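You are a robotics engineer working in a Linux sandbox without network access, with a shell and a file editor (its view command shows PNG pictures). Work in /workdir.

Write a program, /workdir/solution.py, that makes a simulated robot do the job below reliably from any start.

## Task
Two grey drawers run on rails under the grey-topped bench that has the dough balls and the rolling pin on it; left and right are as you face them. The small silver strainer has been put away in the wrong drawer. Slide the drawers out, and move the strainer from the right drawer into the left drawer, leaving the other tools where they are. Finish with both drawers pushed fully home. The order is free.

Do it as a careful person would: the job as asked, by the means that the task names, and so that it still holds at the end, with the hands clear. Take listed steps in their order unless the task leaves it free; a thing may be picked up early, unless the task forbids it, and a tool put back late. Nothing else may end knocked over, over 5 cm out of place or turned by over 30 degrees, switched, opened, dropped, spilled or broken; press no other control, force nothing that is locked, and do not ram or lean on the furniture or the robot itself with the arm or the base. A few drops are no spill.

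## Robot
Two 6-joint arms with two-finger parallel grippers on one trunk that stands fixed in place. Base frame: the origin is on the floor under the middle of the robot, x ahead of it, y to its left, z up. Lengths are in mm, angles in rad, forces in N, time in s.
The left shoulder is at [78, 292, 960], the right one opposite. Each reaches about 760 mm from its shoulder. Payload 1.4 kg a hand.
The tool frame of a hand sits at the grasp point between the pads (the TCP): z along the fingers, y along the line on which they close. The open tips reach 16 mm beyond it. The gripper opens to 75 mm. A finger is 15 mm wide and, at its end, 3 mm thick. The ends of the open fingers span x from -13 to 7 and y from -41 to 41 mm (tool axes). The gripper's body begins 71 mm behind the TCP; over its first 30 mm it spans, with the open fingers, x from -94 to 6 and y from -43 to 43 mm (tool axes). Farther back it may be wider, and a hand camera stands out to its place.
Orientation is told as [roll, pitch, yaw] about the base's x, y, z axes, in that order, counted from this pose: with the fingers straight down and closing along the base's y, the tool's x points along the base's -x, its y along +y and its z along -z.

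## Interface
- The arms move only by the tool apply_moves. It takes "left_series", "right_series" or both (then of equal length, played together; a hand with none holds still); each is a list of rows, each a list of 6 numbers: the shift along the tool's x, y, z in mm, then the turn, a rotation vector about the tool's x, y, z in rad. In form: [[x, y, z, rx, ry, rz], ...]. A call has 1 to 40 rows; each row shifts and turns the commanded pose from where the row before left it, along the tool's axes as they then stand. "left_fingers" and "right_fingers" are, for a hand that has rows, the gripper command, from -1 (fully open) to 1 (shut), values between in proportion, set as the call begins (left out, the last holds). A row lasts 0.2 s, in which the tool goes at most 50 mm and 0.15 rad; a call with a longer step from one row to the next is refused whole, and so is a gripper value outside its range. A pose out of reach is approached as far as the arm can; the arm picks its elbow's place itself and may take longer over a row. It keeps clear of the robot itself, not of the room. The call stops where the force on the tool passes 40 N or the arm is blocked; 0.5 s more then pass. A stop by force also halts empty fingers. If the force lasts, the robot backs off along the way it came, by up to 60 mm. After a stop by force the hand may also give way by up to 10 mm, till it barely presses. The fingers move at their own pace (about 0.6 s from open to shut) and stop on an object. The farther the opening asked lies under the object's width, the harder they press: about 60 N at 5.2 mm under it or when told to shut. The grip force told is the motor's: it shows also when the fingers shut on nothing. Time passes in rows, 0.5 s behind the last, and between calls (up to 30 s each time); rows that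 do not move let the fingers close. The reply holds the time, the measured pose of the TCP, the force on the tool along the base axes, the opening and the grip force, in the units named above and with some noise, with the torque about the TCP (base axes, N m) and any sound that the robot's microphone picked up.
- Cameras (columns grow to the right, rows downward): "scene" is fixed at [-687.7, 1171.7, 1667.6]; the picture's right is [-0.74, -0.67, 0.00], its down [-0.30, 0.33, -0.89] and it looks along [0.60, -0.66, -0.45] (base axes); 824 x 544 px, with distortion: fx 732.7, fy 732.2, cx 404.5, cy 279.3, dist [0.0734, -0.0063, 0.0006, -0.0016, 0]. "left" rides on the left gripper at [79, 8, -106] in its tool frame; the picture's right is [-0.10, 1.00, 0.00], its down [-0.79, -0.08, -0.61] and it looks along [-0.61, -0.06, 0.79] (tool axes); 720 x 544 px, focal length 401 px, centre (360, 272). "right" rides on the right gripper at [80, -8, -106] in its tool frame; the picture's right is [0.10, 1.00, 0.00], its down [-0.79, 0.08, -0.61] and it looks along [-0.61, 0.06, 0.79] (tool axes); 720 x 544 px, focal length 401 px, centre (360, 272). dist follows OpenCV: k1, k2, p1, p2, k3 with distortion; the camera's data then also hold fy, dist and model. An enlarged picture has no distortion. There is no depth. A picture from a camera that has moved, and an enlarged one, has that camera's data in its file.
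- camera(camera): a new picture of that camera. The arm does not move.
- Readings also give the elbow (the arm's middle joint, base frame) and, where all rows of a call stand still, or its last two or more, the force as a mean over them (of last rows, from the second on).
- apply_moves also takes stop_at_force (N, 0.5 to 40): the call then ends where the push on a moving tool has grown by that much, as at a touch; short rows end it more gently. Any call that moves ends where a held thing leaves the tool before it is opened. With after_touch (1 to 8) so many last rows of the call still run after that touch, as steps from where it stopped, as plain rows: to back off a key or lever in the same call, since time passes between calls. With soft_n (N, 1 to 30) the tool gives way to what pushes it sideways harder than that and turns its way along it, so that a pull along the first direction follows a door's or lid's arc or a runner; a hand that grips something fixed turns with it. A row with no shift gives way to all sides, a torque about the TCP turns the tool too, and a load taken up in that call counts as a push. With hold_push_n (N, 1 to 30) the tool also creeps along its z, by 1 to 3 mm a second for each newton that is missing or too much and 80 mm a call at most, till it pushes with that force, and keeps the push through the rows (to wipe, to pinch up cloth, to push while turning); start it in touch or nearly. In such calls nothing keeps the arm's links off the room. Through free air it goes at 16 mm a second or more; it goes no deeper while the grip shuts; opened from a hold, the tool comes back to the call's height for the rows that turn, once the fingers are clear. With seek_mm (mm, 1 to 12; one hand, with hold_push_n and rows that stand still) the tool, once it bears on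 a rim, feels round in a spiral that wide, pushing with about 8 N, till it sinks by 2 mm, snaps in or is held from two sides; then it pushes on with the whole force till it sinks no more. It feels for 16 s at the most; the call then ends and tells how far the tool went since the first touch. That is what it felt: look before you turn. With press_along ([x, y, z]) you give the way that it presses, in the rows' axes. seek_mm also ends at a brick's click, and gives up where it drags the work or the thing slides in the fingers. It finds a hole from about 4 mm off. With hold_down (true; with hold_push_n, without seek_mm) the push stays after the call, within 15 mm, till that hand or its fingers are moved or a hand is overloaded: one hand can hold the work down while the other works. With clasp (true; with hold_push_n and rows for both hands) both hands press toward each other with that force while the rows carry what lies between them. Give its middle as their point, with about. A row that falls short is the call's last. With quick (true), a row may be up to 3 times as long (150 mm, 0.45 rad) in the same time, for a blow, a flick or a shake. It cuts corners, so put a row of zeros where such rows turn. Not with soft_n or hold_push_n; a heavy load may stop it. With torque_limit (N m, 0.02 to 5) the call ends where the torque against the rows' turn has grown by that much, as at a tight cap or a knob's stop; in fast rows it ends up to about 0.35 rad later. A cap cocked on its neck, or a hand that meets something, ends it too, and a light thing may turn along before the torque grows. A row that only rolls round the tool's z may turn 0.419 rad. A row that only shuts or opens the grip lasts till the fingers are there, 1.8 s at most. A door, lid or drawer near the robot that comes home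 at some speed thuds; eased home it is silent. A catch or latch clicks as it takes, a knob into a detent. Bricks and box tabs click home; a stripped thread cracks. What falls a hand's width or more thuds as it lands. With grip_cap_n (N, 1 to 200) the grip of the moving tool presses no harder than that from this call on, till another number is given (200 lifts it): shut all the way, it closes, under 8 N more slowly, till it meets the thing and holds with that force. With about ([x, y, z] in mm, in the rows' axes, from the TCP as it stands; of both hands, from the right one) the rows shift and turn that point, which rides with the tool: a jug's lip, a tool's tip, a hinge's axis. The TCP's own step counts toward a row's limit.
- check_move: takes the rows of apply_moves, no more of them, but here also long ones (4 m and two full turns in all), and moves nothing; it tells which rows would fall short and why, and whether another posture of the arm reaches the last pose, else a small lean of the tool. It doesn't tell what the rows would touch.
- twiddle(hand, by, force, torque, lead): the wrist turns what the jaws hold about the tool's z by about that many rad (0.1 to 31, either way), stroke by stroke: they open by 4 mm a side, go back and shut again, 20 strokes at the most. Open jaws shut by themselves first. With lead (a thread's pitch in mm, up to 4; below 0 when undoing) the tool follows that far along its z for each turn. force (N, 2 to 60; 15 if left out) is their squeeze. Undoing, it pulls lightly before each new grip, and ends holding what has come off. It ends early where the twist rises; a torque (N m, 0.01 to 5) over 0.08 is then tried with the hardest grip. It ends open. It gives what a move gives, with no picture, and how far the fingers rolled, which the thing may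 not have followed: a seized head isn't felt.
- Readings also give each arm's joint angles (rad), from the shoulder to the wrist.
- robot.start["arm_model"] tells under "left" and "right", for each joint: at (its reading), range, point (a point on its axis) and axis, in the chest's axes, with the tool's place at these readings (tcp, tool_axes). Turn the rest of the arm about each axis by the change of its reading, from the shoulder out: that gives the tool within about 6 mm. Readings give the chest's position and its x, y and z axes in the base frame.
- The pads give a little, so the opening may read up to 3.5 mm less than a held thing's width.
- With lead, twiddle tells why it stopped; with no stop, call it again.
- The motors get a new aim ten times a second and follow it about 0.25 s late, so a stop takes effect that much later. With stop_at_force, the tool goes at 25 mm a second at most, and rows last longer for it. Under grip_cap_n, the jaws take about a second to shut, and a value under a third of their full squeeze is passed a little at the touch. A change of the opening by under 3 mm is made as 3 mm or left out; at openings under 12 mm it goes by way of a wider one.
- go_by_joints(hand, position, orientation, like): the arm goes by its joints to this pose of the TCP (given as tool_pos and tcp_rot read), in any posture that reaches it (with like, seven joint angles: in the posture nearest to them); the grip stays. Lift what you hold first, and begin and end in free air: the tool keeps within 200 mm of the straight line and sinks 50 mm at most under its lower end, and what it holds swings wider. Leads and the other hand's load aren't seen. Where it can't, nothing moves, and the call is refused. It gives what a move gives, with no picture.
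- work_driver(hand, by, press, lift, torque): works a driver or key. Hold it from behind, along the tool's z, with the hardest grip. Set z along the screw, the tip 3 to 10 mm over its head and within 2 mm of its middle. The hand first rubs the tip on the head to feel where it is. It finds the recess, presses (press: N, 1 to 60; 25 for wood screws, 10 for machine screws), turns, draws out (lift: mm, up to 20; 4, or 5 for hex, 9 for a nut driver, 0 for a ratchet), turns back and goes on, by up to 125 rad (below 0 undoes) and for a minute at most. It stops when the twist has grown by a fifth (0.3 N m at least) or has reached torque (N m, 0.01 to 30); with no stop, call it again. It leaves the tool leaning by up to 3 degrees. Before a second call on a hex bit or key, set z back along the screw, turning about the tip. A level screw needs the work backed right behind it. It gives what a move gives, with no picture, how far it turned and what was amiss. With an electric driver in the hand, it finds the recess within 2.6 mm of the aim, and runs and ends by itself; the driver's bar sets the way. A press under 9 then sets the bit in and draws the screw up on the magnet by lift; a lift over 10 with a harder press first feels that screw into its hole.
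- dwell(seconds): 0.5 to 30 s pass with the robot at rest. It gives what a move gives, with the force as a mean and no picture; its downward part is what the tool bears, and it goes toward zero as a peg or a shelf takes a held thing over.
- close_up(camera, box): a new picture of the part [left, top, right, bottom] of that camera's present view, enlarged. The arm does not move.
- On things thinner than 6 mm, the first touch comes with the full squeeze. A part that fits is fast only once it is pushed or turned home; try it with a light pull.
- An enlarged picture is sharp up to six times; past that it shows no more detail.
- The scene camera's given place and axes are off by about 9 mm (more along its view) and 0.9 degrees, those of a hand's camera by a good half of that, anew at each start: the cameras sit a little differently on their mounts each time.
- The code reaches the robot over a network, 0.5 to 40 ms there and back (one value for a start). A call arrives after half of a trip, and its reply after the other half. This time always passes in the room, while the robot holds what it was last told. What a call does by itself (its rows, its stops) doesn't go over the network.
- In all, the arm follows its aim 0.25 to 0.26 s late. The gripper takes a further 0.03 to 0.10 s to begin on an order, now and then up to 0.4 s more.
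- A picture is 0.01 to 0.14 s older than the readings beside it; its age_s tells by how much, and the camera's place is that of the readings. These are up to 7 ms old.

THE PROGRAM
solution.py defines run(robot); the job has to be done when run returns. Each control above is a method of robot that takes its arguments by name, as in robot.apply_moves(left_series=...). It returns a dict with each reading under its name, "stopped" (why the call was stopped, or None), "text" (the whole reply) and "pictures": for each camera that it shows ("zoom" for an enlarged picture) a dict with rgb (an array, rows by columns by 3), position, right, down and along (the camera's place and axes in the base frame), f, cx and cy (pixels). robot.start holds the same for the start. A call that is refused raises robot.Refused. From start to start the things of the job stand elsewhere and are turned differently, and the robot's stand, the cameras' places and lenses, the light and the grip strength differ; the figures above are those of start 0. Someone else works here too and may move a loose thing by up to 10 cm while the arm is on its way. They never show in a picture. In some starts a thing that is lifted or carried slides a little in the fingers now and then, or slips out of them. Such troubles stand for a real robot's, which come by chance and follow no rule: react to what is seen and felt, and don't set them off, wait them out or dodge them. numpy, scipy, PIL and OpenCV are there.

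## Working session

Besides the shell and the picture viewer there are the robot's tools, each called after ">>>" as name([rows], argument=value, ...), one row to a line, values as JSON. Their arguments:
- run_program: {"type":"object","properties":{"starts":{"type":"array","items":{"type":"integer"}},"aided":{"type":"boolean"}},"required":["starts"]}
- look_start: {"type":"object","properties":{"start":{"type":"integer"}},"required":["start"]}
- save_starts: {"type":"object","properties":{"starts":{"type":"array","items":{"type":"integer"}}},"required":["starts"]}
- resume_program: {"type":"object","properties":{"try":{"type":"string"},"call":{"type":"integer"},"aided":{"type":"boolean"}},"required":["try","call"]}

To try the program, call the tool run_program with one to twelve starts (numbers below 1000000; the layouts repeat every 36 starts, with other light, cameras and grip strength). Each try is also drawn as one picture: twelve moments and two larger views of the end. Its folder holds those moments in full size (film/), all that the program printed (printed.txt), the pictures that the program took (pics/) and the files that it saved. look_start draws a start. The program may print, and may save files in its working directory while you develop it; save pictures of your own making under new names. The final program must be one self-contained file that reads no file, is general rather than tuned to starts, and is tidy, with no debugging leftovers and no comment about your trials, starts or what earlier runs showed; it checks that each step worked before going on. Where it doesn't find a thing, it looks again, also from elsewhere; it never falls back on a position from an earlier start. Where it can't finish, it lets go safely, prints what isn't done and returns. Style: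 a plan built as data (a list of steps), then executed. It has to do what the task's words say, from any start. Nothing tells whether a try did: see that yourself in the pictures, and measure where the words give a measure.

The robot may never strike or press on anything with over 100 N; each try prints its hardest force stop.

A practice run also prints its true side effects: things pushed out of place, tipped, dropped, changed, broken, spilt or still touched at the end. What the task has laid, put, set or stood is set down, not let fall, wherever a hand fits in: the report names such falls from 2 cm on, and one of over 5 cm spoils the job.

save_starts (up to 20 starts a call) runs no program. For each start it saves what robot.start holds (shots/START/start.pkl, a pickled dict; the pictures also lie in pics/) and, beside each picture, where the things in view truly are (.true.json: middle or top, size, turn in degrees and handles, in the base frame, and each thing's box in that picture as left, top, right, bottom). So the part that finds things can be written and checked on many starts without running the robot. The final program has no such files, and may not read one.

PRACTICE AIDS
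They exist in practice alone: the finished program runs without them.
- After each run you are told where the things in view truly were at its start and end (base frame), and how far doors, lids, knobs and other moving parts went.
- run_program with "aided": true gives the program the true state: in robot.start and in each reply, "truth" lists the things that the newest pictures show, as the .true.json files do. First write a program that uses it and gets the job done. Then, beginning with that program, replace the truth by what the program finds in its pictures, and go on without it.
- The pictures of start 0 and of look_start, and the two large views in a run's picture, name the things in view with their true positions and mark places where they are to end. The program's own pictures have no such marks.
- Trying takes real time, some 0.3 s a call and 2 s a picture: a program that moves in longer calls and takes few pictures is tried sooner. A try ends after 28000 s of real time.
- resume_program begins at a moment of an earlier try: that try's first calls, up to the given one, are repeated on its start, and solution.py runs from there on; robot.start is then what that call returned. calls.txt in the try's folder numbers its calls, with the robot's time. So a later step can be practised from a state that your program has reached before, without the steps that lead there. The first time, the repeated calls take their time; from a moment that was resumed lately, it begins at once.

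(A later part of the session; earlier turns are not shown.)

```bash
cd /workdir/dev && cat c_bench.py d_strainer.py
```

```text
# ---------------------------------------------------------------------------------------------
# The bench. Its frame lies on the floor midway between the two shut handles, with x into the
# bench and y to the left. A drawer's own frame lies under its handle and slides with it.
# ---------------------------------------------------------------------------------------------

SIDE = {"left": 1, "right": -1}
SHUT = {"left": 0.0, "right": 0.0}
DRAWER_Y, TRAVEL = 180.0, 320.0
BAR_Z, BAR_RADIUS = 749.0, 6.0
FLOOR_Z, RIM_Z, FRONT_TOP_Z = 696.0, 776.0, 798.0
INSIDE_FRONT, INSIDE_BACK, INSIDE_HALF = 53.0, 450.0, 170.0

# Straight edges: start, axis, length, and how far to one side of it a round bar's outline lies.
BENCH_EDGES = [((13, -450, 880), 1, 900, 0), ((17, -450, 847), 1, 900, 0),
               ((38, -450, 807), 1, 900, 0)]
DRAWER_EDGES = [((37, -177, FRONT_TOP_Z), 1, 354, 0), ((51, -177, FRONT_TOP_Z), 1, 354, 0),
                ((37, -177, 687.5), 1, 354, 0),
                *[((37, y, 688), 2, 110, 0) for y in (-177, 177)],
                *[((70, y, RIM_Z), 0, 360, 0) for y in (-170.5, 170.5)],
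                *[((0, -60, BAR_Z), 1, 120, side * BAR_RADIUS) for side in (-1, 1)],
                *[((10, y, BAR_Z), 0, 26, side * BAR_RADIUS) for y in (-71, 71) for side in (-1, 1)]]

# Solids, as boxes between two corners.
BENCH_BOXES = [((14, -2000, 847), (900, 2000, 880)), ((38, -2000, 807), (900, 2000, 850)),
               ((70, -2000, 880), (900, 2000, 1010))]
DRAWER_BOXES = [((37, -177, 688), (INSIDE_FRONT, 177, FRONT_TOP_Z)),
                ((INSIDE_FRONT, -170, 688), (INSIDE_BACK, 170, FLOOR_Z)),
                ((INSIDE_BACK - 2, -173, 688), (INSIDE_BACK + 5, 173, RIM_Z)),
                *[((INSIDE_FRONT, y - 3, 688), (INSIDE_BACK, y + 3, RIM_Z)) for y in (-170, 170)]]


def drawer_origin(name, slides):
    return np.array([-slides[name], DRAWER_Y * SIDE[name], 0.0])


def room_boxes(slides):
    drawers = [np.array(DRAWER_BOXES) + drawer_origin(name, slides) for name in SIDE]
    return np.concatenate([BENCH_BOXES, *drawers])


def in_sight(points, eye, slides):
    """Whether no part of the bench hides each point from the eye."""
    boxes = np.delete(room_boxes(slides), 2, axis=0)
    sight = (points - eye)[..., None, :] + 1e-9
    near, far = (boxes[:, 0] + 2.5 - eye) / sight, (boxes[:, 1] - 2.5 - eye) / sight
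    enter, leave = np.minimum(near, far).max(-1), np.maximum(near, far).min(-1)
    return ~((enter < leave) & (enter < 1) & (leave > 0)).any(-1)


def edge_points(eye, slides):
    """Points on the edges in sight, their edge's axis, and their drawer's side or zero."""
    parts = [(BENCH_EDGES, np.zeros(3), 0)]
    parts += [(DRAWER_EDGES, drawer_origin(name, slides), side) for name, side in SIDE.items()]
    rows = []
    for edges, origin, owner in parts:
        for start, axis, length, aside in edges:
            way = np.eye(3)[axis]
            points = origin + start + np.arange(5, length, 10)[:, None] * way
            points += aside * unit(np.cross(way, points - eye))
            rows.append(np.c_[points, np.tile((axis, owner), (len(points), 1))])
    rows = np.concatenate(rows)
    rows = rows[in_sight(rows[:, :3], eye, slides)]
    return rows[:, :3], rows[:, 3].astype(int), rows[:, 4].astype(int)


def line_planes(view):
    """For each line of a picture, the normal of its plane through the camera, and its length."""
    rays = view.rays(view.lines)
    lengths = np.linalg.norm(view.lines[:, 1] - view.lines[:, 0], axis=-1)
    return unit(np.cross(rays[:, 0], rays[:, 1])), lengths


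def square_up(view, guess, yaw_reach):
    """The camera's rotation near a guess in which most lines run along the three axes."""
    normals, lengths = line_planes(view)
    long = np.argsort(-lengths)[:120]
    leans = turn(np.radians(grid(span(9, 1), span(9, 1), (0,))))
    yaws = turn(np.radians(span(yaw_reach, 1))[:, None] * EZ)
    tries = (yaws[:, None] @ leans @ guess).reshape(-1, 3, 3)
    off = np.abs(tries @ normals[long].T).min(1)
    rotation = tries[np.argmax(np.maximum(1 - (off / 0.03) ** 2, 0) @ lengths[long])]
    for width in (0.015, 0.01, 0.006, 0.004, 0.004):
        turned = normals @ rotation.T
        axes = np.eye(3)[np.abs(turned).argmin(1)]
        off = (turned * axes).sum(-1)
        weight = lengths * np.exp(-0.25 * (off / width) ** 2)
        rotation = turn(fit_step(np.cross(turned, axes), off, weight, np.ones(3))) @ rotation
    return rotation


def edge_scorer(view, rotation, blur):
    """A function that tells how well edge points meet the picture's lines from many places."""
    normals, _ = line_planes(view)
    maps = []
    for axis in range(3):
        blank = np.ones(view.grey.shape, np.uint8)
        lines = view.lines[np.abs(normals @ rotation[axis]) < 0.03]
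        cv2.polylines(blank, lines.round().astype(np.int32), False, 0)
        distance = np.minimum(cv2.distanceTransform(blank, cv2.DIST_L2, 3), 100)
        maps.append((np.exp(-0.5 * (distance / blur) ** 2) - 0.45) * view.clear)

    def score(points, axes, eyes):
        return sum(sample(maps[axis], view.pixels(pose(rotation), points[axes == axis] - eyes[:, None])).sum(-1)
                   for axis in range(3))
    return score


@dataclass
class Fix:
    """A camera's pose in the bench frame, the drawers' slides, and how well the edges agree."""
    camera: np.ndarray
    slides: dict
    met: dict
    share: float

    @property
    def good(self):
        return self.share > 0.5 and sum(self.met.values()) > 60


def fit_edges(view, guess, slides, slide_doubt):
    """Moves the camera from its guessed pose, and slides the drawers, till the edges fit."""
    score = edge_scorer(view, guess[:3, :3], 2.5)
    slides, eye = dict(slides), guess[:3, 3]
    for _ in range(2):
        for name, side in SIDE.items():
            points, axes, owners = edge_points(eye, slides)
            more = span(slide_doubt[name], 2)
            own = (owners == side) & (axes != 0)
            gain = score(points[own], axes[own], eye + more[:, None] * EX) - np.abs(more) / 10
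            slides[name] += more[np.argmax(gain)]
        shifts = grid(*[span(10, 2.5)] * 3)
        gain = score(*edge_points(eye, slides)[:2], guess[:3, 3] + shifts)
        eye = guess[:3, 3] + shifts[np.argmax(gain - 0.1 * (shifts ** 2).sum(-1))]

    camera = pose(guess[:3, :3], eye)
    starts, lengths = view.lines[:, 0], line_planes(view)[1]
    ways = unit(view.lines[:, 1] - starts)
    across = ways[:, ::-1] * (1, -1)
    for width in (3, 3, 2, 2, 1.5, 1.5):
        points, axes, owners = edge_points(camera[:3, 3], slides)
        pixels = view.pixels(camera, points)
        shown = sample(view.clear, pixels) > 0.5
        points, axes, owners, pixels = points[shown], axes[shown], owners[shown], pixels[shown]
        heading = unit(view.pixels(camera, points + np.eye(3)[axes]) - pixels)
        along, off = [((pixels[:, None] - starts) * way).sum(-1) for way in (ways, across)]
        beside = (along > -3) & (along < lengths + 3) & (np.abs(heading @ across.T) < 0.03 + 1.5 / lengths)
        off = np.where(beside, off, 99)
        nearest = np.abs(off).argmin(1)
        off = off[np.arange(len(off)), nearest]
        motions = [-axis for axis in np.eye(3)]
        motions += [-np.cross(axis, points - camera[:3, 3]) / 1000 for axis in np.eye(3)]
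        motions += [-EX * (owners == side)[:, None] for side in SIDE.values()]
        rates = np.transpose([((view.pixels(camera, points + motion) - pixels) * across[nearest]).sum(-1)
                              for motion in motions])
        gone = np.r_[camera[:3, 3] - guess[:3, 3], 1000 * turn_vector(camera[:3, :3] @ guess[:3, :3].T), 0, 0]
        doubt = np.r_[4, 4, 4, 2, 2, 2, [min(slide_doubt[name], 3) + 0.01 for name in SIDE]]
        step = fit_step(rates, off, np.exp(-0.25 * (off / width) ** 2) / 3, doubt, gone)
        camera = pose(turn(step[3:6] / 1000) @ camera[:3, :3], camera[:3, 3] + step[:3])
        slides = {name: slides[name] + more for name, more in zip(SIDE, step[6:])}
    close = np.abs(off) < 2
    met = {name: int((close & (owners == side) & (axes != 0)).sum()) for name, side in SIDE.items()}
    return Fix(camera, slides, {**met, "rest": int(close.sum()) - sum(met.values())},
               close.sum() / max(len(close), 1))


def find_bench(view):
    """Searches a picture for the two shut drawers. Returns the fix and the bench's pose."""
    read = view.tool @ view.mount
    squared = square_up(view, read[:3, :3], 45)
    found = []
    for quarter in (-90, 0, 90):
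        rotation = about(EZ, quarter) @ squared
        if rotation[0, 2] < 0.2:
            continue
        height = view.tool[2, 3] + (rotation @ view.mount[:3, :3].T @ view.mount[:3, 3])[2]
        eyes = grid(np.arange(-750, -140, 8), span(800, 10), (height,))
        points, axes, _ = edge_points(np.array([-350, 0, height]), SHUT)
        score = edge_scorer(view, rotation, 5)(points[::2], axes[::2], eyes)
        found.append(fit_edges(view, pose(rotation, eyes[np.argmax(score)]), SHUT, SHUT))
    return max(found, key=lambda fix: fix.share * (fix.met["left"] + fix.met["right"]))

# ---------------------------------------------------------------------------------------------
# The strainer. Its frame lies in the middle of the rim, with x away from the handle and z out
# of the bowl.
# ---------------------------------------------------------------------------------------------

RIM_RADIUS = 34.0
AT_REST = pose(about(EY, -13.6), (0, 0, FLOOR_Z + 34.2))


def circle(radius, count, height=0.0):
    angles = np.linspace(0, 2 * np.pi, count + 1)
    return np.c_[radius * np.cos(angles), radius * np.sin(angles), np.full(count + 1, height)]


def joined(lines):
    return tuple(np.concatenate(part) for part in zip(*lines))


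RIM = samples_along(circle(RIM_RADIUS, 28), 1)
WIRES = joined(
    [samples_along(np.array([(-38, 9 * side, 0), (-55, 6 * side, 0)]), 3) for side in (1, -1)]
    + [samples_along(np.array([(-55, 6 * side, 0), (-135, 7.3 * side, 0)]), 12) for side in (1, -1)]
    + [samples_along(np.array([(-135, 7.3, 0), (-140, 3, 0), (-140, -3, 0), (-135, -7.3, 0)]), 1),
       samples_along(np.array([(37, 7, 0), (44, 6, 0), (46.5, 0, 0), (44, -6, 0), (37, -7, 0)]), 1)])
BESIDE_WIRES = joined([samples_along(np.array([(-60, y, 0), (-130, y, 0)]), 6) for y in (-13, 0, 13)])
MESH = np.r_[circle(22, 8)[1:], circle(10, 4)[1:]]

# The strainer's body as spheres: centre and radius.
STRAINER_SPHERES = np.array([(*point, 6) for point in circle(30, 12, -3)[1:]]
                            + [(0, 0, -10, 24), (42, 0, 0, 5)]
                            + [(x, y, 0, 1.5) for x in range(-50, -141, -15) for y in (-6, 6)])


def outline_match(views, poses, outline):
    """How well a flat outline shows in these poses. Seen edge-on, it counts for nothing."""
    points, ways = place(poses, outline[0]), outline[1] @ np.swapaxes(poses[..., :3, :3], -1, -2)
    total = 0
    for view in views:
        facing = np.abs((unit(poses[..., :3, 3] - view.camera[:3, 3]) * poses[..., :3, 2]).sum(-1))
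        total = total + view.line_match(points, ways).mean(-1) * np.clip(facing / 0.2 - 1, 0, 1)
    return total / len(views)


def mesh_match(views, points):
    return np.mean([sample(view.speckle, view.pixels(view.camera, points)).mean(-1)
                    for view in views], 0)


def strainer_match(views, poses):
    """About one where the pictures show the strainer in this pose, and near zero elsewhere."""
    beside = np.maximum(outline_match(views, poses, BESIDE_WIRES), 0)
    return (0.4 * outline_match(views, poses, RIM) + 0.25 * mesh_match(views, place(poses, MESH))
            + 0.35 * (outline_match(views, poses, WIRES) - 0.6 * beside))


def hover(poses):
    """How far the strainer's bowl and its handle's end lie above the drawers' floor."""
    lows = place(poses, STRAINER_SPHERES[:, :3])[..., 2] - STRAINER_SPHERES[:, 3] - FLOOR_Z
    return np.stack([lows[..., :14].min(-1), lows[..., -2:].min(-1)], -1)


def polish(views, guess, cost):
    """The pose near a guess that the pictures show best, less a cost, and how well they do."""
    random = np.random.default_rng(0)
    best, spread = guess, np.diag([3, 3, 3, 0.06, 0.05, 0.02])
    for _ in range(12):
        moves = random.normal(size=(240, 6)) @ spread
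        moves[0] = 0
        poses = poses_of(turn(moves[:, 3:]), moves[:, :3])
        order = np.argsort(cost(best @ poses) - strainer_match(views, best @ poses))[:24]
        middle = moves[order].mean(0)
        best = best @ pose(turn(middle[3:]), middle[:3])
        spread = np.linalg.qr(np.r_[(moves[order] - middle) / np.sqrt(24), 0.35 * spread], "r")
    return best, float(strainer_match(views, best))


def find_strainer(views, places):
    """The strainer's pose as it lies with its rim about one of these places, and its match."""
    def unrest(poses):
        heights = hover(poses)
        off_floor = 0.02 * np.log1p((heights / 3) ** 2) + 0.02 * np.maximum(-heights - 2, 0)
        return off_floor.sum(-1) + 0.02 * np.log1p((poses[..., 2, 1] / 0.05) ** 2)

    places = places[np.argsort(-mesh_match(views, places[:, None] + MESH))[:2500]]
    leans = np.r_[[np.zeros(3)], circle(0.25, 8)[1:], circle(0.55, 10)[1:]]
    rims = poses_of(turn(leans)[None], places[:, None]).reshape(-1, 4, 4)
    scores = outline_match(views, rims, RIM) + 0.6 * mesh_match(views, place(rims, MESH))
    spins = poses_of(turn(np.radians(np.arange(0, 360, 1.5))[:, None] * EZ), np.zeros(3))
    tips = poses_of(turn(np.radians(span(14, 7))[:, None] * EY), np.zeros(3))
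    found = []
    for _ in range(4):
        rim = rims[np.argmax(scores)]
        scores[np.linalg.norm(rims[:, :3, 3] - rim[:3, 3], axis=-1) < 12] = -1
        tries = (rim @ spins[:, None] @ tips).reshape(-1, 4, 4)
        tries = np.r_[tries, tries @ pose(about(EX, 180))]
        found.append(polish(views, tries[np.argmax(strainer_match(views, tries) - unrest(tries) / 3)], unrest))
    return max(found, key=lambda result: result[1] - unrest(result[0]))


def strainer_mask(view, strainer):
    """One in the part of a picture that the strainer takes up."""
    mask = np.zeros(view.grey.shape, np.float32)
    for part in (np.r_[circle(41, 16), circle(33, 12, -22), circle(22, 8, -35), [(52, 0, 0)]],
                 grid((-30, -146), (-14, 14), (-3, 3))):
        pixels = view.pixels(view.camera, place(strainer, part))
        cv2.fillConvexPoly(mask, cv2.convexHull(pixels.astype(np.int32)), 1)
    return mask


class Clutter:
    """Tells how far points are from the things that lie in a drawer.

    A cell is taken as filled if no picture shows a plain surface there and two pictures show it
    against the drawer's floor. The strainer is left out.
    """
    CELL = 4.0

    def __init__(self, views, name, slides, strainer=None):
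        origin = drawer_origin(name, slides)
        axes = [np.arange(INSIDE_FRONT + 4, INSIDE_BACK - 4, self.CELL), span(160, self.CELL),
                FLOOR_Z + np.arange(0, 100, self.CELL)]
        cells = np.stack(np.meshgrid(*axes, indexing="ij"), -1) + origin
        layers = cells[:, :, 2:17]
        seen, bare = np.zeros((2, *layers.shape[:3]), int)
        for view in views:
            eye, pixels = view.camera[:3, 3], view.pixels(view.camera, layers)
            shown = (sample(view.clear, pixels) > 0.5) & in_sight(layers, eye, slides)
            bare += shown & (sample(view.busy, pixels) < 0.5)
            behind = eye + (layers - eye) * (FLOOR_Z - eye[2]) / (layers[..., 2:] - eye[2]) - origin
            shown &= (behind[..., 0] < INSIDE_BACK - 30) & (np.abs(behind[..., 1]) < INSIDE_HALF - 14)
            if strainer is not None:
                shown &= sample(strainer_mask(view, strainer), pixels) < 0.5
            seen += shown
        free = np.ones(cells.shape[:3], bool)
        free[:, :, 2:17], free[-1, 0, 0] = (bare > 0) | (seen < 2), False
        self.corner, self.distance = cells[0, 0, 0], distance_transform_edt(free, self.CELL)
        known = (seen + bare)[::2, ::2, 0] >= 2
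        self.floor_seen = layers[::2, ::2, 0][known] * (1, 1, 0)

    def gap(self, points):
        index = np.moveaxis((points - self.corner) / self.CELL, -1, 0)
        return map_coordinates(self.distance, index, order=1, cval=99.0, prefilter=False)
```

```bash
cd /workdir/dev && cat e_arm.py f_plan.py
```

```text
# ---------------------------------------------------------------------------------------------
# The arms
# ---------------------------------------------------------------------------------------------

OPEN = 75.0


class Trouble(Exception):
    """A step went otherwise than planned."""


class Arm:
    """Moves one hand, and keeps track of how its readings relate to the bench.

    The hand's orientation is read some degrees wrong and its place a few mm, so the two are
    related to the bench separately, and anew with every picture.
    """

    def __init__(self, robot, hand):
        self.robot, self.hand, self.reply = robot, hand, robot.start
        self.bench, self.bench_turn, self.offset = np.eye(4), np.eye(3), np.zeros(3)
        self.mount_error, self.sag, self.aim = np.zeros(3), np.zeros(3), None

    def read(self, name):
        return self.reply[f"{self.hand}_{name}"]

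    @property
    def reading(self):
        rotation = Rotation.from_euler("xyz", self.read("tcp_rot")).as_matrix()
        return pose(rotation @ FINGERS_DOWN, self.read("tool_pos"))

    def as_read(self, poses):
        """What the readings say when the tool is in these poses of the bench frame."""
        positions = poses[..., :3, 3] @ self.bench[:3, :3].T + self.bench[:3, 3] + self.offset
        return poses_of(self.bench_turn @ poses[..., :3, :3], positions)

    def as_true(self, reading):
        position = (reading[:3, 3] - self.offset - self.bench[:3, 3]) @ self.bench[:3, :3]
        return pose(self.bench_turn.T @ reading[:3, :3], position)

    @property
    def pose(self):
        return self.as_true(self.reading)

    def learn(self, reading, true):
        self.bench_turn = reading[:3, :3] @ true[:3, :3].T
        self.offset = reading[:3, 3] - (self.bench @ true)[:3, 3]

    def take_view(self):
        picture = self.robot.camera(camera=self.hand)["pictures"][self.hand]
        return View(picture, self.reading, self.read("opening"), self.mount_error)

    def take_aim(self):
        """Makes the present pose the commanded one, from which the next rows count."""
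        self.aim, self.sag = self.reading, np.zeros(3)
        with suppress(self.robot.Refused):
            self.reply = self.robot.go_by_joints(
                hand=self.hand, position=self.read("tool_pos"), orientation=self.read("tcp_rot"),
                like=self.read("joint angles"))

    def command(self, aims, **options):
        """Commands these poses in turn, as far as they are in reach. True if all are."""
        series = f"{self.hand}_series"
        for first in range(0, len(aims), 40):
            chunk = np.array([self.aim, *aims[first:first + 40]])
            steps = np.linalg.inv(chunk[:-1]) @ chunk[1:]
            rows = np.c_[steps[:, :3, 3], turn_vector(steps[:, :3, :3])].tolist()
            short = re.search(r"fall short: rows? (\d+)", self.robot.check_move(**{series: rows})["text"])
            rows = rows[:int(short[1]) - 1] if short else rows
            if rows:
                self.run_rows(rows, chunk[len(rows)], **options)
            if short:
                return False
        return True

    def run_rows(self, rows, aim, **options):
        self.reply = self.robot.apply_moves(**{f"{self.hand}_series": rows}, **options)
        self.aim, stopped = aim, self.reply["stopped"]
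        if stopped:
            self.take_aim()
            raise Trouble(f"the {self.hand} arm was stopped: {stopped}")

    def set_fingers(self, opening, **options):
        """Returns the opening at which the fingers come to rest."""
        options[f"{self.hand}_fingers"] = 1 - 2 * opening / OPEN
        self.run_rows([[0] * 6] * 4, self.aim, **options)
        return self.read("opening")

    def go_as_read(self, readings, step=STRIDE):
        if not self.command(through([self.aim, *shifted(readings, self.sag)], step)):
            raise Trouble(f"the {self.hand} arm can't reach")

    def go(self, path, step=STRIDE):
        """Moves through poses of the bench frame, by at most step in each row."""
        self.go_as_read(self.as_read(np.array(path)), step)

    def settle(self, goal, tolerance=1.5):
        """Moves to a pose close by and makes up for what the soft joints leave undone."""
        wanted = self.as_read(goal)
        for _ in range(4):
            if not self.command(between(self.aim, shifted(wanted, self.sag), CREEP)):
                break
            miss = wanted[:3, 3] - self.reading[:3, 3]
            if np.linalg.norm(miss) < tolerance:
                break
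            self.sag = np.clip(self.sag + 0.8 * miss, -16, 16)
        self.sag = self.aim[:3, 3] - wanted[:3, 3]
        return np.linalg.norm(wanted[:3, 3] - self.reading[:3, 3])

    def drag(self, way, distance):
        """Drags what the hand holds along a way of the bench frame, ever more gently toward the
        end, then takes the strain off the arm. Returns how far it went."""
        way, start, gone = self.bench[:3, :3] @ way, self.reading[:3, 3], 0.0
        while gone < distance - 2:
            left, before = distance - gone, gone
            stroke, step = (left - 45, 10) if left > 70 else (min(left + 3, 14), 2)
            in_reach = self.command(between(self.aim, shifted(self.aim, stroke * way), step))
            gone = (self.reading[:3, 3] - start) @ way
            strain = (self.aim[:3, 3] - self.reading[:3, 3]) @ way
            at_stop = gone - before < 0.4 * stroke and left < 25 and strain > 30
            if at_stop or strain > 65 or not in_reach:
                break
        strain = (self.aim[:3, 3] - self.reading[:3, 3]) @ way
        self.command(between(self.aim, shifted(self.aim, -max(strain - 3, 0) * way), CREEP))
        return (self.reading[:3, 3] - start) @ way

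# ---------------------------------------------------------------------------------------------
# Planning. A pose's risk is near zero where there is reach and room to spare, and about one
# where either runs out.
# ---------------------------------------------------------------------------------------------

PLATFORM = np.array([(-80, -430, 800), (160, 430, 865)])
PARKED_LEFT_ARM = np.array([(0, 330, 980), (340, 520, 1300)])


def gripper_spheres(opening):
    """The gripper, its camera and the wrist's last motor as spheres in the tool frame."""
    finger = np.array([(0, 1.5, 13, 3), (-4, 4, -2, 6), (-24, 4, -10, 6), (-2, 7, -22, 9),
                       (-45, 6, -30, 8), (-5, 11, -48, 13), (-45, 11, -52, 13), (-88, 10, -54, 12)])
    finger[:, 1] += opening / 2
    body = [(x, y, -76, 19) for x in (-8, -44, -80) for y in (-32, 32)]
    wrist = [(-44, 0, z, 36) for z in (-105, -135, -165)]
    return np.r_[finger, finger * (1, -1, 1, 1), body, wrist, [(87, 0, -126, 24), (30, 0, -126, 14)]]


def arm_shape(hand, readings):
    """For tool poses in the base frame: the least margin of any joint to its limit (rad, or
    100 mm of stretch), and the centres and radii of spheres round the wrist and forearm."""
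    tool_x, tool_z = readings[..., :3, 0], readings[..., :3, 2]
    wrist = readings[..., :3, 3] - 166.2 * tool_z - 44.4 * tool_x
    base = np.array([60.0, 300 * SIDE[hand], 960])
    out = unit((wrist - base) * (1, 1, 0))
    pitch = np.arctan2((tool_z * out).sum(-1), tool_z[..., 2]) % (2 * np.pi)
    sine, cosine = np.sin(pitch)[..., None], np.cos(pitch)[..., None]
    wrist_axis, forearm_end = sine * EZ - cosine * out, wrist - 74 * (sine * out + cosine * EZ)
    upper, lower, shoulder = 264.0, 252.3, base + 20 * out
    line = forearm_end - shoulder
    stretch = np.linalg.norm(line, axis=-1)
    bend = np.arccos(np.clip((stretch ** 2 - upper ** 2 - lower ** 2) / (2 * upper * lower), -1, 1))
    lean = (np.arctan2((line * out).sum(-1), line[..., 2])
            - np.arctan2(lower * np.sin(bend), upper + lower * np.cos(bend)))
    wrist_yaw = np.arcsin(np.clip((tool_z * np.cross(EZ, out)).sum(-1), -1, 1))
    wrist_roll = np.arccos(np.clip(-(tool_x * wrist_axis).sum(-1), -1, 1))
    margin = np.min([(upper + lower - stretch) / 100, 2.81 - bend, lean + 1.2,
                     1.53 - np.abs(pitch - lean - bend - 0.24), 1.3 - np.abs(wrist_yaw),
                     2.05 - wrist_roll], axis=0)
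    elbow = shoulder + upper * (np.sin(lean)[..., None] * out + np.cos(lean)[..., None] * EZ)
    centres = np.stack([wrist + 68 * wrist_axis, forearm_end, 0.7 * forearm_end + 0.3 * elbow], -2)
    return margin, centres, np.array([50.0, 48.0, 45.0])


def box_gap(points, boxes):
    gap = np.inf
    for low, high in boxes:
        beyond = np.maximum(low - points, points - high)
        outside = np.linalg.norm(np.maximum(beyond, 0), axis=-1)
        gap = np.minimum(gap, outside + np.minimum(beyond.max(-1), 0))
    return gap


def risk_of(spare, scale):
    return np.exp(np.minimum(-spare / scale, 5))


def reach_risk(arm, poses):
    return risk_of(arm_shape(arm.hand, arm.as_read(poses))[0] - 0.08, 0.07)


def clutter_risk(points, radii, clutter):
    gaps = [(things.gap(points) - radii).min(-1) for things in clutter]
    return 0.6 * risk_of(np.min(gaps, axis=0) + 1, 6) if gaps else 0.0


def hand_risk(arm, poses, opening, slides, clutter=()):
    """The risk that the arm can't take each of these poses, or touches something in it."""
    risk = reach_risk(arm, poses)
    near = risk < 10
    readings, spheres = arm.as_read(poses[near]), gripper_spheres(opening)
    _, arm_centres, arm_radii = arm_shape(arm.hand, readings)
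    hand = place(poses[near], spheres[:, :3])
    centres = np.concatenate([hand, place(np.linalg.inv(arm.bench), arm_centres)], -2)
    other_arm = np.sort(PARKED_LEFT_ARM * (1, -SIDE[arm.hand], 1), axis=0)
    gap = np.minimum(box_gap(centres, room_boxes(slides)),
                     box_gap(place(arm.bench, centres), [PLATFORM, other_arm]))
    gap = (gap - np.r_[spheres[:, 3], arm_radii]).min(-1)
    risk[near] += risk_of(gap - 2, 5) + clutter_risk(hand, spheres[:, 3], clutter)
    return risk


def strainer_risk(poses, slides, clutter):
    """The risk that the strainer touches anything but a drawer's floor in each of these poses."""
    centres, radii = place(poses, STRAINER_SPHERES[:, :3]), STRAINER_SPHERES[:, 3]
    walls = [box for box in room_boxes(slides) if box[1, 2] > FLOOR_Z]
    return risk_of((box_gap(centres, walls) - radii).min(-1), 4) + clutter_risk(centres, radii, clutter)


def plan_travel(arm, goal, slides):
    """A way for the empty hand from where it is to a pose, the shortest of the safest."""
    start, opening = arm.pose, arm.read("opening")
    home = arm.as_true(home_reading(arm.hand))

    def above(end):
        return [shifted(end, (-back, 0, max(height - end[2, 3], 0)))
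                for back, height in grid((0, 50), (0, 870, 950))]

    routes = [[first, *middle, last, goal]
              for first in above(start) for last in above(goal) for middle in ([], [home])]

    def cost(route):
        poses = np.array(through([start, *route], 20))
        risks = hand_risk(arm, poses, opening, slides)
        wide = hand_risk(arm, shifted(poses, -12 * EZ), opening + 20, slides)
        return risks.max() + 0.02 * np.minimum(wide, 2).sum() + 0.003 * len(poses)
    return min(routes, key=cost)


def home_reading(hand, yaw=0.0, side=250.0):
    return pose(about(EZ, yaw) @ about(EY, -25) @ FINGERS_DOWN, (330, side * SIDE[hand], 980))


def park_reading(hand):
    return pose(FINGERS_DOWN, (270, 430 * SIDE[hand], 1030))


def plan_view(arm, eye, target, slides):
    """A tool pose in reach whose camera is near the eye and shows the target before the fingers."""
    shifts = grid(span(120, 30), span(180, 30), span(60, 30))
    sight = unit(target - eye - shifts)
    yaws = np.arctan2(sight[:, 1], np.maximum(sight[:, 0], 0.35))[:, None] + np.radians(span(45, 15))
    yaws = turn(yaws.reshape(-1, 1) * EZ).reshape(len(shifts), -1, 3, 3)
    tool_z = np.cos(SIGHT_ANGLE) * sight[:, None] - np.sin(SIGHT_ANGLE) * unit(np.cross(sight[:, None], yaws[..., 1]))
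    tool_y = unit(np.cross(yaws[..., 0], tool_z))
    rotations = np.stack([np.cross(tool_y, tool_z), tool_y, tool_z], -1)
    poses = poses_of(rotations, (eye + shifts)[:, None] - rotations @ (80, 0, -106))
    cost = np.linalg.norm(shifts, axis=-1)[:, None] / 300 + np.abs(span(45, 15)) / 200
    cost = cost + 4 * hand_risk(arm, poses, OPEN + 30, slides) + (poses[..., 2, 3] < 900)
    best = np.unravel_index(np.argmin(cost), cost.shape)
    return cost[best], poses[best]


SIGHT_ANGLE = np.radians(24)
BAR_OPENING, BAR_APPROACH = 30.0, 60.0
BAR_GRIPS = grid((90, -90), range(0, 66, 5), range(-40, 41, 10))


def bar_grip(name, slides, grips):
    """The tool's poses on a drawer's handle, for grips given as yaw, tilt and lean in degrees."""
    rotations = Rotation.from_euler("zxy", grips[..., [0, 2, 1]] * (1, 1, -1), degrees=True)
    return poses_of(rotations.as_matrix() @ FINGERS_DOWN, drawer_origin(name, slides) + BAR_Z * EZ)


def plan_stroke(arms, name, goal, slides):
    """The first of the strokes that best slide a drawer toward its goal, as an arm, a grip and
    the slide it reaches; None if no stroke is worth making."""
    count = int(np.ceil(abs(goal - slides[name]) / 10)) + 1
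    stations = np.linspace(slides[name], goal, max(count, 2))
    give = (0, 6 if goal else -9, 0)  # the wrist tilts by so many degrees under the drawer's drag
    options = list(itertools.product(arms, BAR_GRIPS))
    on_bar, off_bar = [], []
    for slide in stations:
        moved = {**slides, name: slide}
        grips, strained = [bar_grip(name, moved, BAR_GRIPS + extra) for extra in (0, give)]
        on_bar.append(np.ravel([hand_risk(arm, strained, 12, moved) for arm in arms]))
        off_bar.append(np.ravel([np.maximum(hand_risk(arm, grips, 22, moved),
                                            hand_risk(arm, backed(grips, BAR_APPROACH), BAR_OPENING, moved))
                                 for arm in arms]))
    effort = [0.3 + abs(tilt - 35) / 400 + abs(lean) / 200 + 0.05 * (yaw * SIDE[arm.hand] > 0)
              + 0.2 * (arm.hand != name) for arm, (yaw, tilt, lean) in options]
    cost_from, stroke = np.abs(goal - stations) / 50 + (0 if goal else 9) * (stations > 0), None
    for start in reversed(range(len(stations) - 1)):
        risk = np.max([np.maximum.accumulate(on_bar[start:]), off_bar[start:]], axis=0)
        cost = (np.maximum(risk, off_bar[start]) + effort + cost_from[start:, None])[1:]
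        end, option = np.unravel_index(np.argmin(cost), cost.shape)
        stroke = (*options[option], stations[start + 1 + end]) if cost.min() < cost_from[start] else None
        cost_from[start] = min(cost.min(), cost_from[start])
    return stroke


@dataclass
class Grasp:
    """The tool's pose in the strainer's frame, the opening it needs, and how much it is shunned."""
    tool: np.ndarray
    opening: float
    width: float
    cost: float


def strainer_grasps():
    """Pinches across the handle's wires and on the rim."""
    for x, yaw, tilt, lean in grid((-56, -76), (0, 180), range(-10, 56, 5), (-12, 0, 12)):
        tool = pose(about(EX, lean) @ about(EZ, yaw) @ about(EY, -tilt) @ FINGERS_DOWN, (x, 0, 0))
        yield Grasp(backed(tool, 7), 36, 14, abs(tilt - 15) / 500 + abs(lean) / 100 + (x < -60) / 10)
    for angle, yaw, tilt, lean in grid(range(-135, 136, 15), (90, -90), range(-15, 51, 13), (0, 12)):
        tool = pose(about(EY, lean) @ about(EZ, yaw) @ about(EY, -tilt) @ FINGERS_DOWN, (33, 0, 0))
        yield Grasp(pose(about(EZ, angle)) @ backed(tool, 4), 28, 3, 0.3 + abs(tilt - 10) / 300 + lean / 100)


CARRY_LIFT = 112.0


@dataclass
class Transfer:
    """How an arm takes the strainer elsewhere. Both ways lead from the drawer's floor upward."""
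    cost: float
    arm: Arm
    grasp: Grasp
    way_out: list
    carry: list
    way_in: list


def plan_way_up(arm, grasp, strainer, slides, clutter):
    """The safest way to lift the strainer clear of its drawer, from under the bench if need be."""
    low = strainer @ grasp.tool
    ways = [[low, shifted(low, rise * EZ), shifted(low, (-back, 0, rise + 25)),
             shifted(low, (-back, 0, CARRY_LIFT))] for rise in (15, 45) for back in (0, 40, 80, 130)]

    def risk(way):
        poses = np.array(through(way, 14))
        held = strainer_risk(poses[1:] @ np.linalg.inv(grasp.tool), slides, clutter)
        return hand_risk(arm, poses, grasp.opening, slides, clutter).max() + held.max() + len(poses) / 300
    return min(((risk(way), way) for way in ways), key=lambda option: option[0])


def plan_carry(arm, grasp, start, end, slides):
    """The safer of the two ways to turn the hand while it crosses from one drawer to the other."""
    yaw = turn_vector(end[:3, :3] @ start[:3, :3].T)[2]
    ways = [[pose(turn(angle / 2 * EZ) @ start[:3, :3], (start[:3, 3] + end[:3, 3]) / 2 - back * EX), end]
            for angle in (yaw, yaw - 2 * np.pi * np.sign(yaw)) for back in (0, 60)]

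    def risk(way):
        poses = np.array(through([start, *way], 25))
        held = strainer_risk(poses @ np.linalg.inv(grasp.tool), slides, ())
        return hand_risk(arm, poses, grasp.width, slides).max() + held.max() + len(poses) / 1000
    return min(((risk(way), way) for way in ways), key=lambda option: option[0])


def resting_places(floor, slides, clutter):
    """Poses in which the strainer would lie on this floor with room round it, and their risks."""
    poses = poses_of(turn(np.radians(np.arange(0, 360, 10))[:, None] * EZ)[None], floor[:, None]) @ AT_REST
    poses = poses.reshape(-1, 4, 4)
    ends = place(poses, np.array([(-141.0, 0, 0)]))[:, 0]
    middle = (floor.max(0) + floor.min(0)) / 2
    poses = poses[(np.abs(ends[:, 1] - middle[1]) < INSIDE_HALF) & (ends[:, 0] > floor[:, 0].min() - 20)]
    poses = poses[np.argsort(clutter_risk(poses[:, None, :3, 3] - 10 * EZ, 24, clutter))[:len(poses) // 2]]
    risks = strainer_risk(poses, slides, clutter)
    best = np.argsort(risks)[:900]
    return poses[best], risks[best]


def plan_transfer(arms, strainer, floor, slides, clutter):
    """The arm, grasp and resting place that take the strainer over with the least risk."""
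    grasps = list(strainer_grasps())
    tools = np.array([grasp.tool for grasp in grasps])
    places, place_risks = resting_places(floor, slides, clutter)
    options = []
    for arm in arms:
        costs = hand_risk(arm, strainer @ tools, 32, slides, clutter) + [grasp.cost for grasp in grasps]
        for index in np.argsort(costs)[:150]:
            grasp = grasps[index]
            near = np.argsort(place_risks + reach_risk(arm, places @ grasp.tool))[:120]
            risks = place_risks[near] + hand_risk(arm, places[near] @ grasp.tool, grasp.width + 12, slides, clutter)
            options += [(costs[index] + risks[k], arm, grasp, places[near[k]]) for k in np.argsort(risks)[:2]]
    transfers = []
    for cost, arm, grasp, target in sorted(options, key=lambda option: option[0])[:40]:
        out_risk, way_out = plan_way_up(arm, grasp, strainer, slides, clutter)
        in_risk, way_in = plan_way_up(arm, grasp, target, slides, clutter)
        carry_risk, carry = plan_carry(arm, grasp, way_out[-1], way_in[-1], slides)
        transfers.append(Transfer(cost + (out_risk + in_risk + carry_risk) / 2, arm, grasp, way_out, carry, way_in))
    return min(transfers, key=lambda transfer: transfer.cost)
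```

```bash
cd /workdir/dev && cat g_job.py z_debug.py build.sh
```

```text
# ---------------------------------------------------------------------------------------------
# The job
# ---------------------------------------------------------------------------------------------

HOME_TOLERANCE = 2.5

# Where a camera stands and what it aims at, in a drawer's frame, to see all that lies in it.
DRAWER_VIEWS = [((0, 0, 1080), (200, 0, FLOOR_Z)), ((20, 110, 1060), (170, 30, FLOOR_Z)),
                ((130, 0, 1080), (260, 0, FLOOR_Z)), ((20, -110, 1060), (170, -30, FLOOR_Z))]


class Job:
    def __init__(self, robot):
        self.arms = [Arm(robot, hand) for hand in SIDE]
        self.slides, self.doubt = dict(SHUT), dict(SHUT)
        self.active = None

    def look(self, arm):
        """Takes a picture, and corrects by it where the hand and the drawers are thought to be."""
        view = arm.take_view()
        guess = arm.pose @ view.mount
        tool_turn = square_up(view, guess[:3, :3], 10) @ view.mount[:3, :3].T
        position = (np.linalg.inv(arm.bench) @ view.tool)[:3, 3]
        doubt = {name: self.doubt[name] + 6 for name in SIDE}
        view.fix = fit_edges(view, pose(tool_turn, position) @ view.mount, self.slides, doubt)
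        view.camera = view.fix.camera if view.fix.good else guess
        if view.fix.good:
            arm.learn(view.tool, view.camera @ np.linalg.inv(view.mount))
            for name in SIDE:
                if view.fix.met[name] >= 25:
                    self.slides[name], self.doubt[name] = view.fix.slides[name], 0.0
        return view

    def park(self):
        """Takes the hand that was last at work out of the way."""
        if self.active:
            self.travel(self.active, self.active.as_true(park_reading(self.active.hand)))
        self.active = None

    def travel(self, arm, goal):
        if self.active is not arm:
            self.park()
        self.active, arm.sag = arm, np.zeros(3)
        arm.go(plan_travel(arm, goal, self.slides))

    def find_drawers(self):
        """Looks for the bench from several places, and learns where each camera sits on its hand."""
        sightings = []
        for arm in self.arms:
            arm.take_aim()
            arm.go_as_read([shifted(arm.reading, max(980 - arm.reading[2, 3], 0) * EZ), home_reading(arm.hand)])
            views = []
            for opening in (OPEN, 0):
                arm.set_fingers(opening)
                views.append(arm.take_view())
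            arm.mount_error = arm.mount_error + mount_error(views)
        for (yaw, side), arm in itertools.product([(0, 250), (35, 200), (-35, 200), (0, 450)], self.arms):
            arm.go_as_read([home_reading(arm.hand, yaw, side)])
            view = arm.take_view()
            fix = find_bench(view)
            if fix.share > 0.68 and min(fix.met["left"], fix.met["right"]) >= 20:
                sightings.append((arm, view.tool, fix.camera @ np.linalg.inv(view.mount)))
            bench = bench_from(sightings)
            if bench is not None:
                break
        else:
            raise Trouble("the two drawers were not seen")
        for arm in self.arms:
            arm.bench, arm.bench_turn = bench, bench[:3, :3]
            arm.go_as_read([park_reading(arm.hand)])
        for arm, reading, true in sightings:
            arm.learn(reading, true)

    def stroke(self, name, goal):
        """Takes a drawer by its handle and slides it as far toward the goal as one grip allows."""
        plan = plan_stroke(self.arms, name, goal, self.slides)
        if plan is None:
            return False
        arm, grip, end = plan
        ready = backed(bar_grip(name, self.slides, grip), BAR_APPROACH)
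        self.travel(arm, ready)
        arm.set_fingers(BAR_OPENING)
        if not self.look(arm).fix.good:
            raise Trouble(f"the {name} drawer's handle was not seen")
        held = bar_grip(name, self.slides, grip)
        arm.settle(backed(held, 35))
        arm.settle(held)
        try:
            if not 7 < arm.set_fingers(0, grip_cap_n=200) < 17:
                raise Trouble(f"the {name} drawer's handle was missed")
            outward = np.sign(end - self.slides[name]) if end else -1
            beyond = {0: 16, TRAVEL: 6}.get(end, 0)
            self.doubt[name] = 30.0
            arm.drag(-outward * EX, abs(end - self.slides[name]) + beyond)
        finally:
            self.slides[name] = float(np.clip(-arm.pose[0, 3], 0, TRAVEL))
            arm.set_fingers(24)
            arm.go([backed(arm.pose, BAR_APPROACH)], CREEP)
        self.look(arm)
        return True

    def slide_out(self, name):
        for _ in range(4):
            before = self.slides[name]
            if not self.stroke(name, TRAVEL) or self.slides[name] < before + 15:
                break
        if self.slides[name] < 200:
            raise Trouble(f"the {name} drawer came out only {self.slides[name]:.0f} mm")

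    def push_home(self, name):
        for _ in range(5):
            self.stroke(name, 0.0)
            if self.slides[name] < HOME_TOLERANCE and not self.doubt[name]:
                return
        raise Trouble(f"the {name} drawer still stands out {self.slides[name]:.0f} mm")

    def view_drawer(self, name, stands=DRAWER_VIEWS):
        origin = drawer_origin(name, self.slides)
        plans = {arm: [plan_view(arm, origin + eye, origin + target, self.slides) for eye, target in stands]
                 for arm in self.arms}
        arm = min(plans, key=lambda arm: sum(cost for cost, _ in plans[arm]) + 0.1 * (arm.hand != name))
        views = []
        for _, goal in plans[arm]:
            self.travel(arm, goal)
            if arm.read("opening") < OPEN - 2:
                arm.set_fingers(OPEN)
            views.append(self.look(arm))
        return views

    def spot_strainer(self, name, views):
        places = grid(np.arange(INSIDE_FRONT + 32, INSIDE_BACK - 30, 3), span(138, 3), (AT_REST[2, 3],))
        strainer, match = find_strainer(views, places + drawer_origin(name, self.slides))
        return strainer if match > 0.5 else None

    def move_strainer(self):
        left_views = self.view_drawer("left")
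        right_views = self.view_drawer("right")
        strainer = self.spot_strainer("right", right_views)
        if strainer is None:
            raise Trouble("the strainer was not seen")
        clutter = [Clutter(left_views, "left", self.slides), Clutter(right_views, "right", self.slides, strainer)]
        transfer = plan_transfer(self.arms, strainer, clutter[0].floor_seen, self.slides, clutter)
        arm, grasp = transfer.arm, transfer.grasp
        self.travel(arm, transfer.way_out[-1])
        arm.set_fingers(OPEN)
        self.look(arm)
        arm.set_fingers(grasp.opening)
        arm.go(transfer.way_out[-1:0:-1], 12)
        arm.settle(transfer.way_out[1])
        self.look(arm)
        arm.settle(transfer.way_out[1])
        arm.settle(transfer.way_out[0])
        self.look(arm)
        arm.set_fingers(0, grip_cap_n=30)
        self.look(arm)
        arm.go(transfer.way_out[1:], CREEP)
        self.look(arm)
        arm.go(transfer.carry, 15)
        arm.settle(transfer.way_in[-1])
        self.look(arm)
        arm.go(transfer.way_in[-1:0:-1], CREEP)
        arm.settle(transfer.way_in[1])
        arm.settle(transfer.way_in[0])
        self.look(arm)
        arm.set_fingers(grasp.width + 12)
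        self.look(arm)
        arm.go(transfer.way_in[1:], CREEP)
        if self.spot_strainer("left", self.view_drawer("left", DRAWER_VIEWS[:3])) is None:
            print("the strainer was not seen in the left drawer")


def bench_from(sightings):
    """The bench's pose in the base frame, if two sightings from well apart agree on it."""
    for (_, *first), (_, *second) in itertools.combinations(sightings, 2):
        read, true = [second[k][:3, 3] - first[k][:3, 3] for k in (0, 1)]
        yaw = np.arctan2(np.cross(true, read)[2], true[:2] @ read[:2])
        rotation = turn(yaw * EZ)
        slant = turn_vector(first[0][:3, :3].T @ rotation @ first[1][:3, :3])
        if np.linalg.norm(read) > 150 and np.linalg.norm(rotation @ true - read) < 22 and np.linalg.norm(slant) < 0.25:
            middle = first[0][:3, 3] + read / 2 - rotation @ (first[1][:3, 3] + true / 2)
            return pose(rotation, middle * (1, 1, 0))
    return None


PLAN = [
    ("find the two drawers", Job.find_drawers, ()),
    ("slide the right drawer out", Job.slide_out, ("right",)),
    ("slide the left drawer out", Job.slide_out, ("left",)),
    ("move the strainer into the left drawer", Job.move_strainer, ()),
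    ("push the left drawer home", Job.push_home, ("left",)),
    ("push the right drawer home", Job.push_home, ("right",)),
    ("take the hands clear", Job.park, ()),
]


def run(robot):
    job = Job(robot)
    for what, action, arguments in PLAN:
        try:
            action(job, *arguments)
        except Trouble as trouble:
            print(f"Not done: {what} ({trouble})")
            return


import pickle, time, traceback
np.set_printoptions(suppress=True, precision=1, linewidth=220)
_LOG=[]; _N=[0]; _JOB=[None]
def log(*a):
    _LOG.append(' '.join(str(x) for x in a)); open('log.txt','w').write('\n'.join(_LOG)+'\n')
def _wrap(owner,name,after,before=None):
    old=getattr(owner,name) if not isinstance(owner,dict) else owner[name]
    def new(*a,**k):
        t=time.process_time()
        if before: before(*a,**k)
        try: r=old(*a,**k)
        except Trouble as e: log('TROUBLE in',name,e); raise
        after(r,time.process_time()-t,*a,**k); return r
    if isinstance(owner,dict): owner[name]=new
    else: setattr(owner,name,new)
def _rows(r,t,s,rows,aim,**o):
    e=s.reading; extra=[l for l in s.reply['text'].split('\n') if not l.startswith(('left_','right_','chest','head','clock','stops so')) and 'joints allow' not in l and l.strip()]
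    log(' ',s.hand[0],s.reply['clock'],len(rows),s.pose[:3,3],'lag',e[:3,3]-s.aim[:3,3],np.degrees(turn_vector(e[:3,:3]@s.aim[:3,:3].T)),'F',np.array(s.read('wrist_force')),'op',s.read('opening'),s.read('grip_force'),*(['EXTRA',extra] if extra else []))
_wrap(Arm,'run_rows',_rows)
_wrap(Arm,'command',lambda r,t,s,*a,**k: r or log('  SHORT'))
_wrap(Arm,'settle',lambda r,t,s,*a,**k: log('  settle miss %.1f'%r,'sag',s.sag))
def _take(self):
    r=self.robot.camera(camera=self.hand); p=r['pictures'][self.hand]
    v=View(p,self.reading,self.read('opening'),self.mount_error); _N[0]+=1; v.n=_N[0]
    v.rec=dict(p,tool=self.reading,opening=self.read('opening'),mount_error=self.mount_error,hand=self.hand,truth=r.get('truth'),clock=self.reply['clock'],bench=self.bench,guess=self.pose)
    if _JOB[0]: v.rec.update(slides0=dict(_JOB[0].slides),doubt0=dict(_JOB[0].doubt))
    _save(v); return v
def _save(v):
    d=dict(v.rec); d['rgb']=cv2.imencode('.png',d['rgb'])[1]; pickle.dump(d,open('w%03d.pkl'%v.n,'wb'))
Arm.take_view=_take
def _look(v,t,j,arm):
    v.rec.update(camera=v.camera,slides=dict(j.slides)); _save(v)
    d=np.linalg.inv(v.rec['guess'])@arm.pose; tr={x['name']:x for x in v.rec['truth'] or []}
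    log('LOOK',v.n,arm.hand,'good' if v.fix.good else 'BAD',v.fix.met,'%.2f'%v.fix.share,'corr',arm.pose[:3,3]-v.rec['guess'][:3,3],np.degrees(turn_vector(d[:3,:3])),'off',arm.offset,'slides',np.array(list(j.slides.values())),[tr[n+' shaping bench drawer']['now'] for n in SIDE if n+' shaping bench drawer' in tr],*([tr['tea strainer'][k] for k in('centre','yaw','tilt','foot_top_z')] if 'tea strainer' in tr else []))
_wrap(Job,'look',_look)
_wrap(Job,'__init__',lambda r,t,j,*a:_JOB.__setitem__(0,j))
G=globals()
_wrap(G,'find_bench',lambda f,t,v:log('FIND',v.n,f.met,'%.2f'%f.share))
_wrap(G,'bench_from',lambda b,t,s:b is not None and log('BENCH',b[:3,3],np.degrees(turn_vector(b[:3,:3]))))
_wrap(G,'mount_error',lambda e,t,v:log('MOUNT',e))
_wrap(G,'plan_stroke',lambda r,t,arms,name,goal,sl:log('STROKE',name,goal,r and (r[0].hand,r[1],float(r[2])),'%.1fs'%t))
def _yaw(S): return round(float(np.degrees(np.arctan2(S[1,0],S[0,0]))))
_wrap(G,'find_strainer',lambda r,t,views,*a:log('STRAINER',[v.n for v in views],r[0][:3,3],_yaw(r[0]),r[0][2,:3]*57.3,hover(r[0]),'%.2f'%r[1],'%.1fs'%t))
def _transfer(r,t,arms,strainer,floor,slides,clutter,*a,**k):
    pickle.dump(dict(strainer=strainer,floor=floor,slides=dict(slides),clutter=[c.__dict__ for c in clutter],arms=[{k:v for k,v in x.__dict__.items() if k not in('robot','reply')} for x in arms]),open('plan%03d.pkl'%_N[0],'wb'))
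    if r is None: return log('TRANSFER none')
    P=r.way_in[0]@np.linalg.inv(r.grasp.tool)
    log('TRANSFER %.2f'%r.cost,r.arm.hand,'width',r.grasp.width,r.grasp.tool[:3,3],'z',r.grasp.tool[:3,2]*10,'out',r.way_out[-1][:3,3]-r.way_out[0][:3,3],'to',P[:3,3]-drawer_origin('left',slides),_yaw(P),'in',r.way_in[-1][:3,3]-r.way_in[0][:3,3],'%.1fs'%t)
_wrap(G,'plan_transfer',_transfer)
_run=run
def run(robot):
    try: _run(robot)
    except Exception: log(traceback.format_exc()); print(traceback.format_exc()[-600:])
    log('END')
cd /workdir/dev
cat $(ls 0_head.py 2>/dev/null) a_base.py b_view.py c_bench.py d_strainer.py e_arm.py f_plan.py g_job.py > clean.py
if [ "$1" = final ]; then cp clean.py ../solution.py; else cat clean.py z_debug.py > ../solution.py; fi
python3 -m pyflakes clean.py 2>/dev/null; python3 -c "exec(open('/workdir/solution.py').read())"
```

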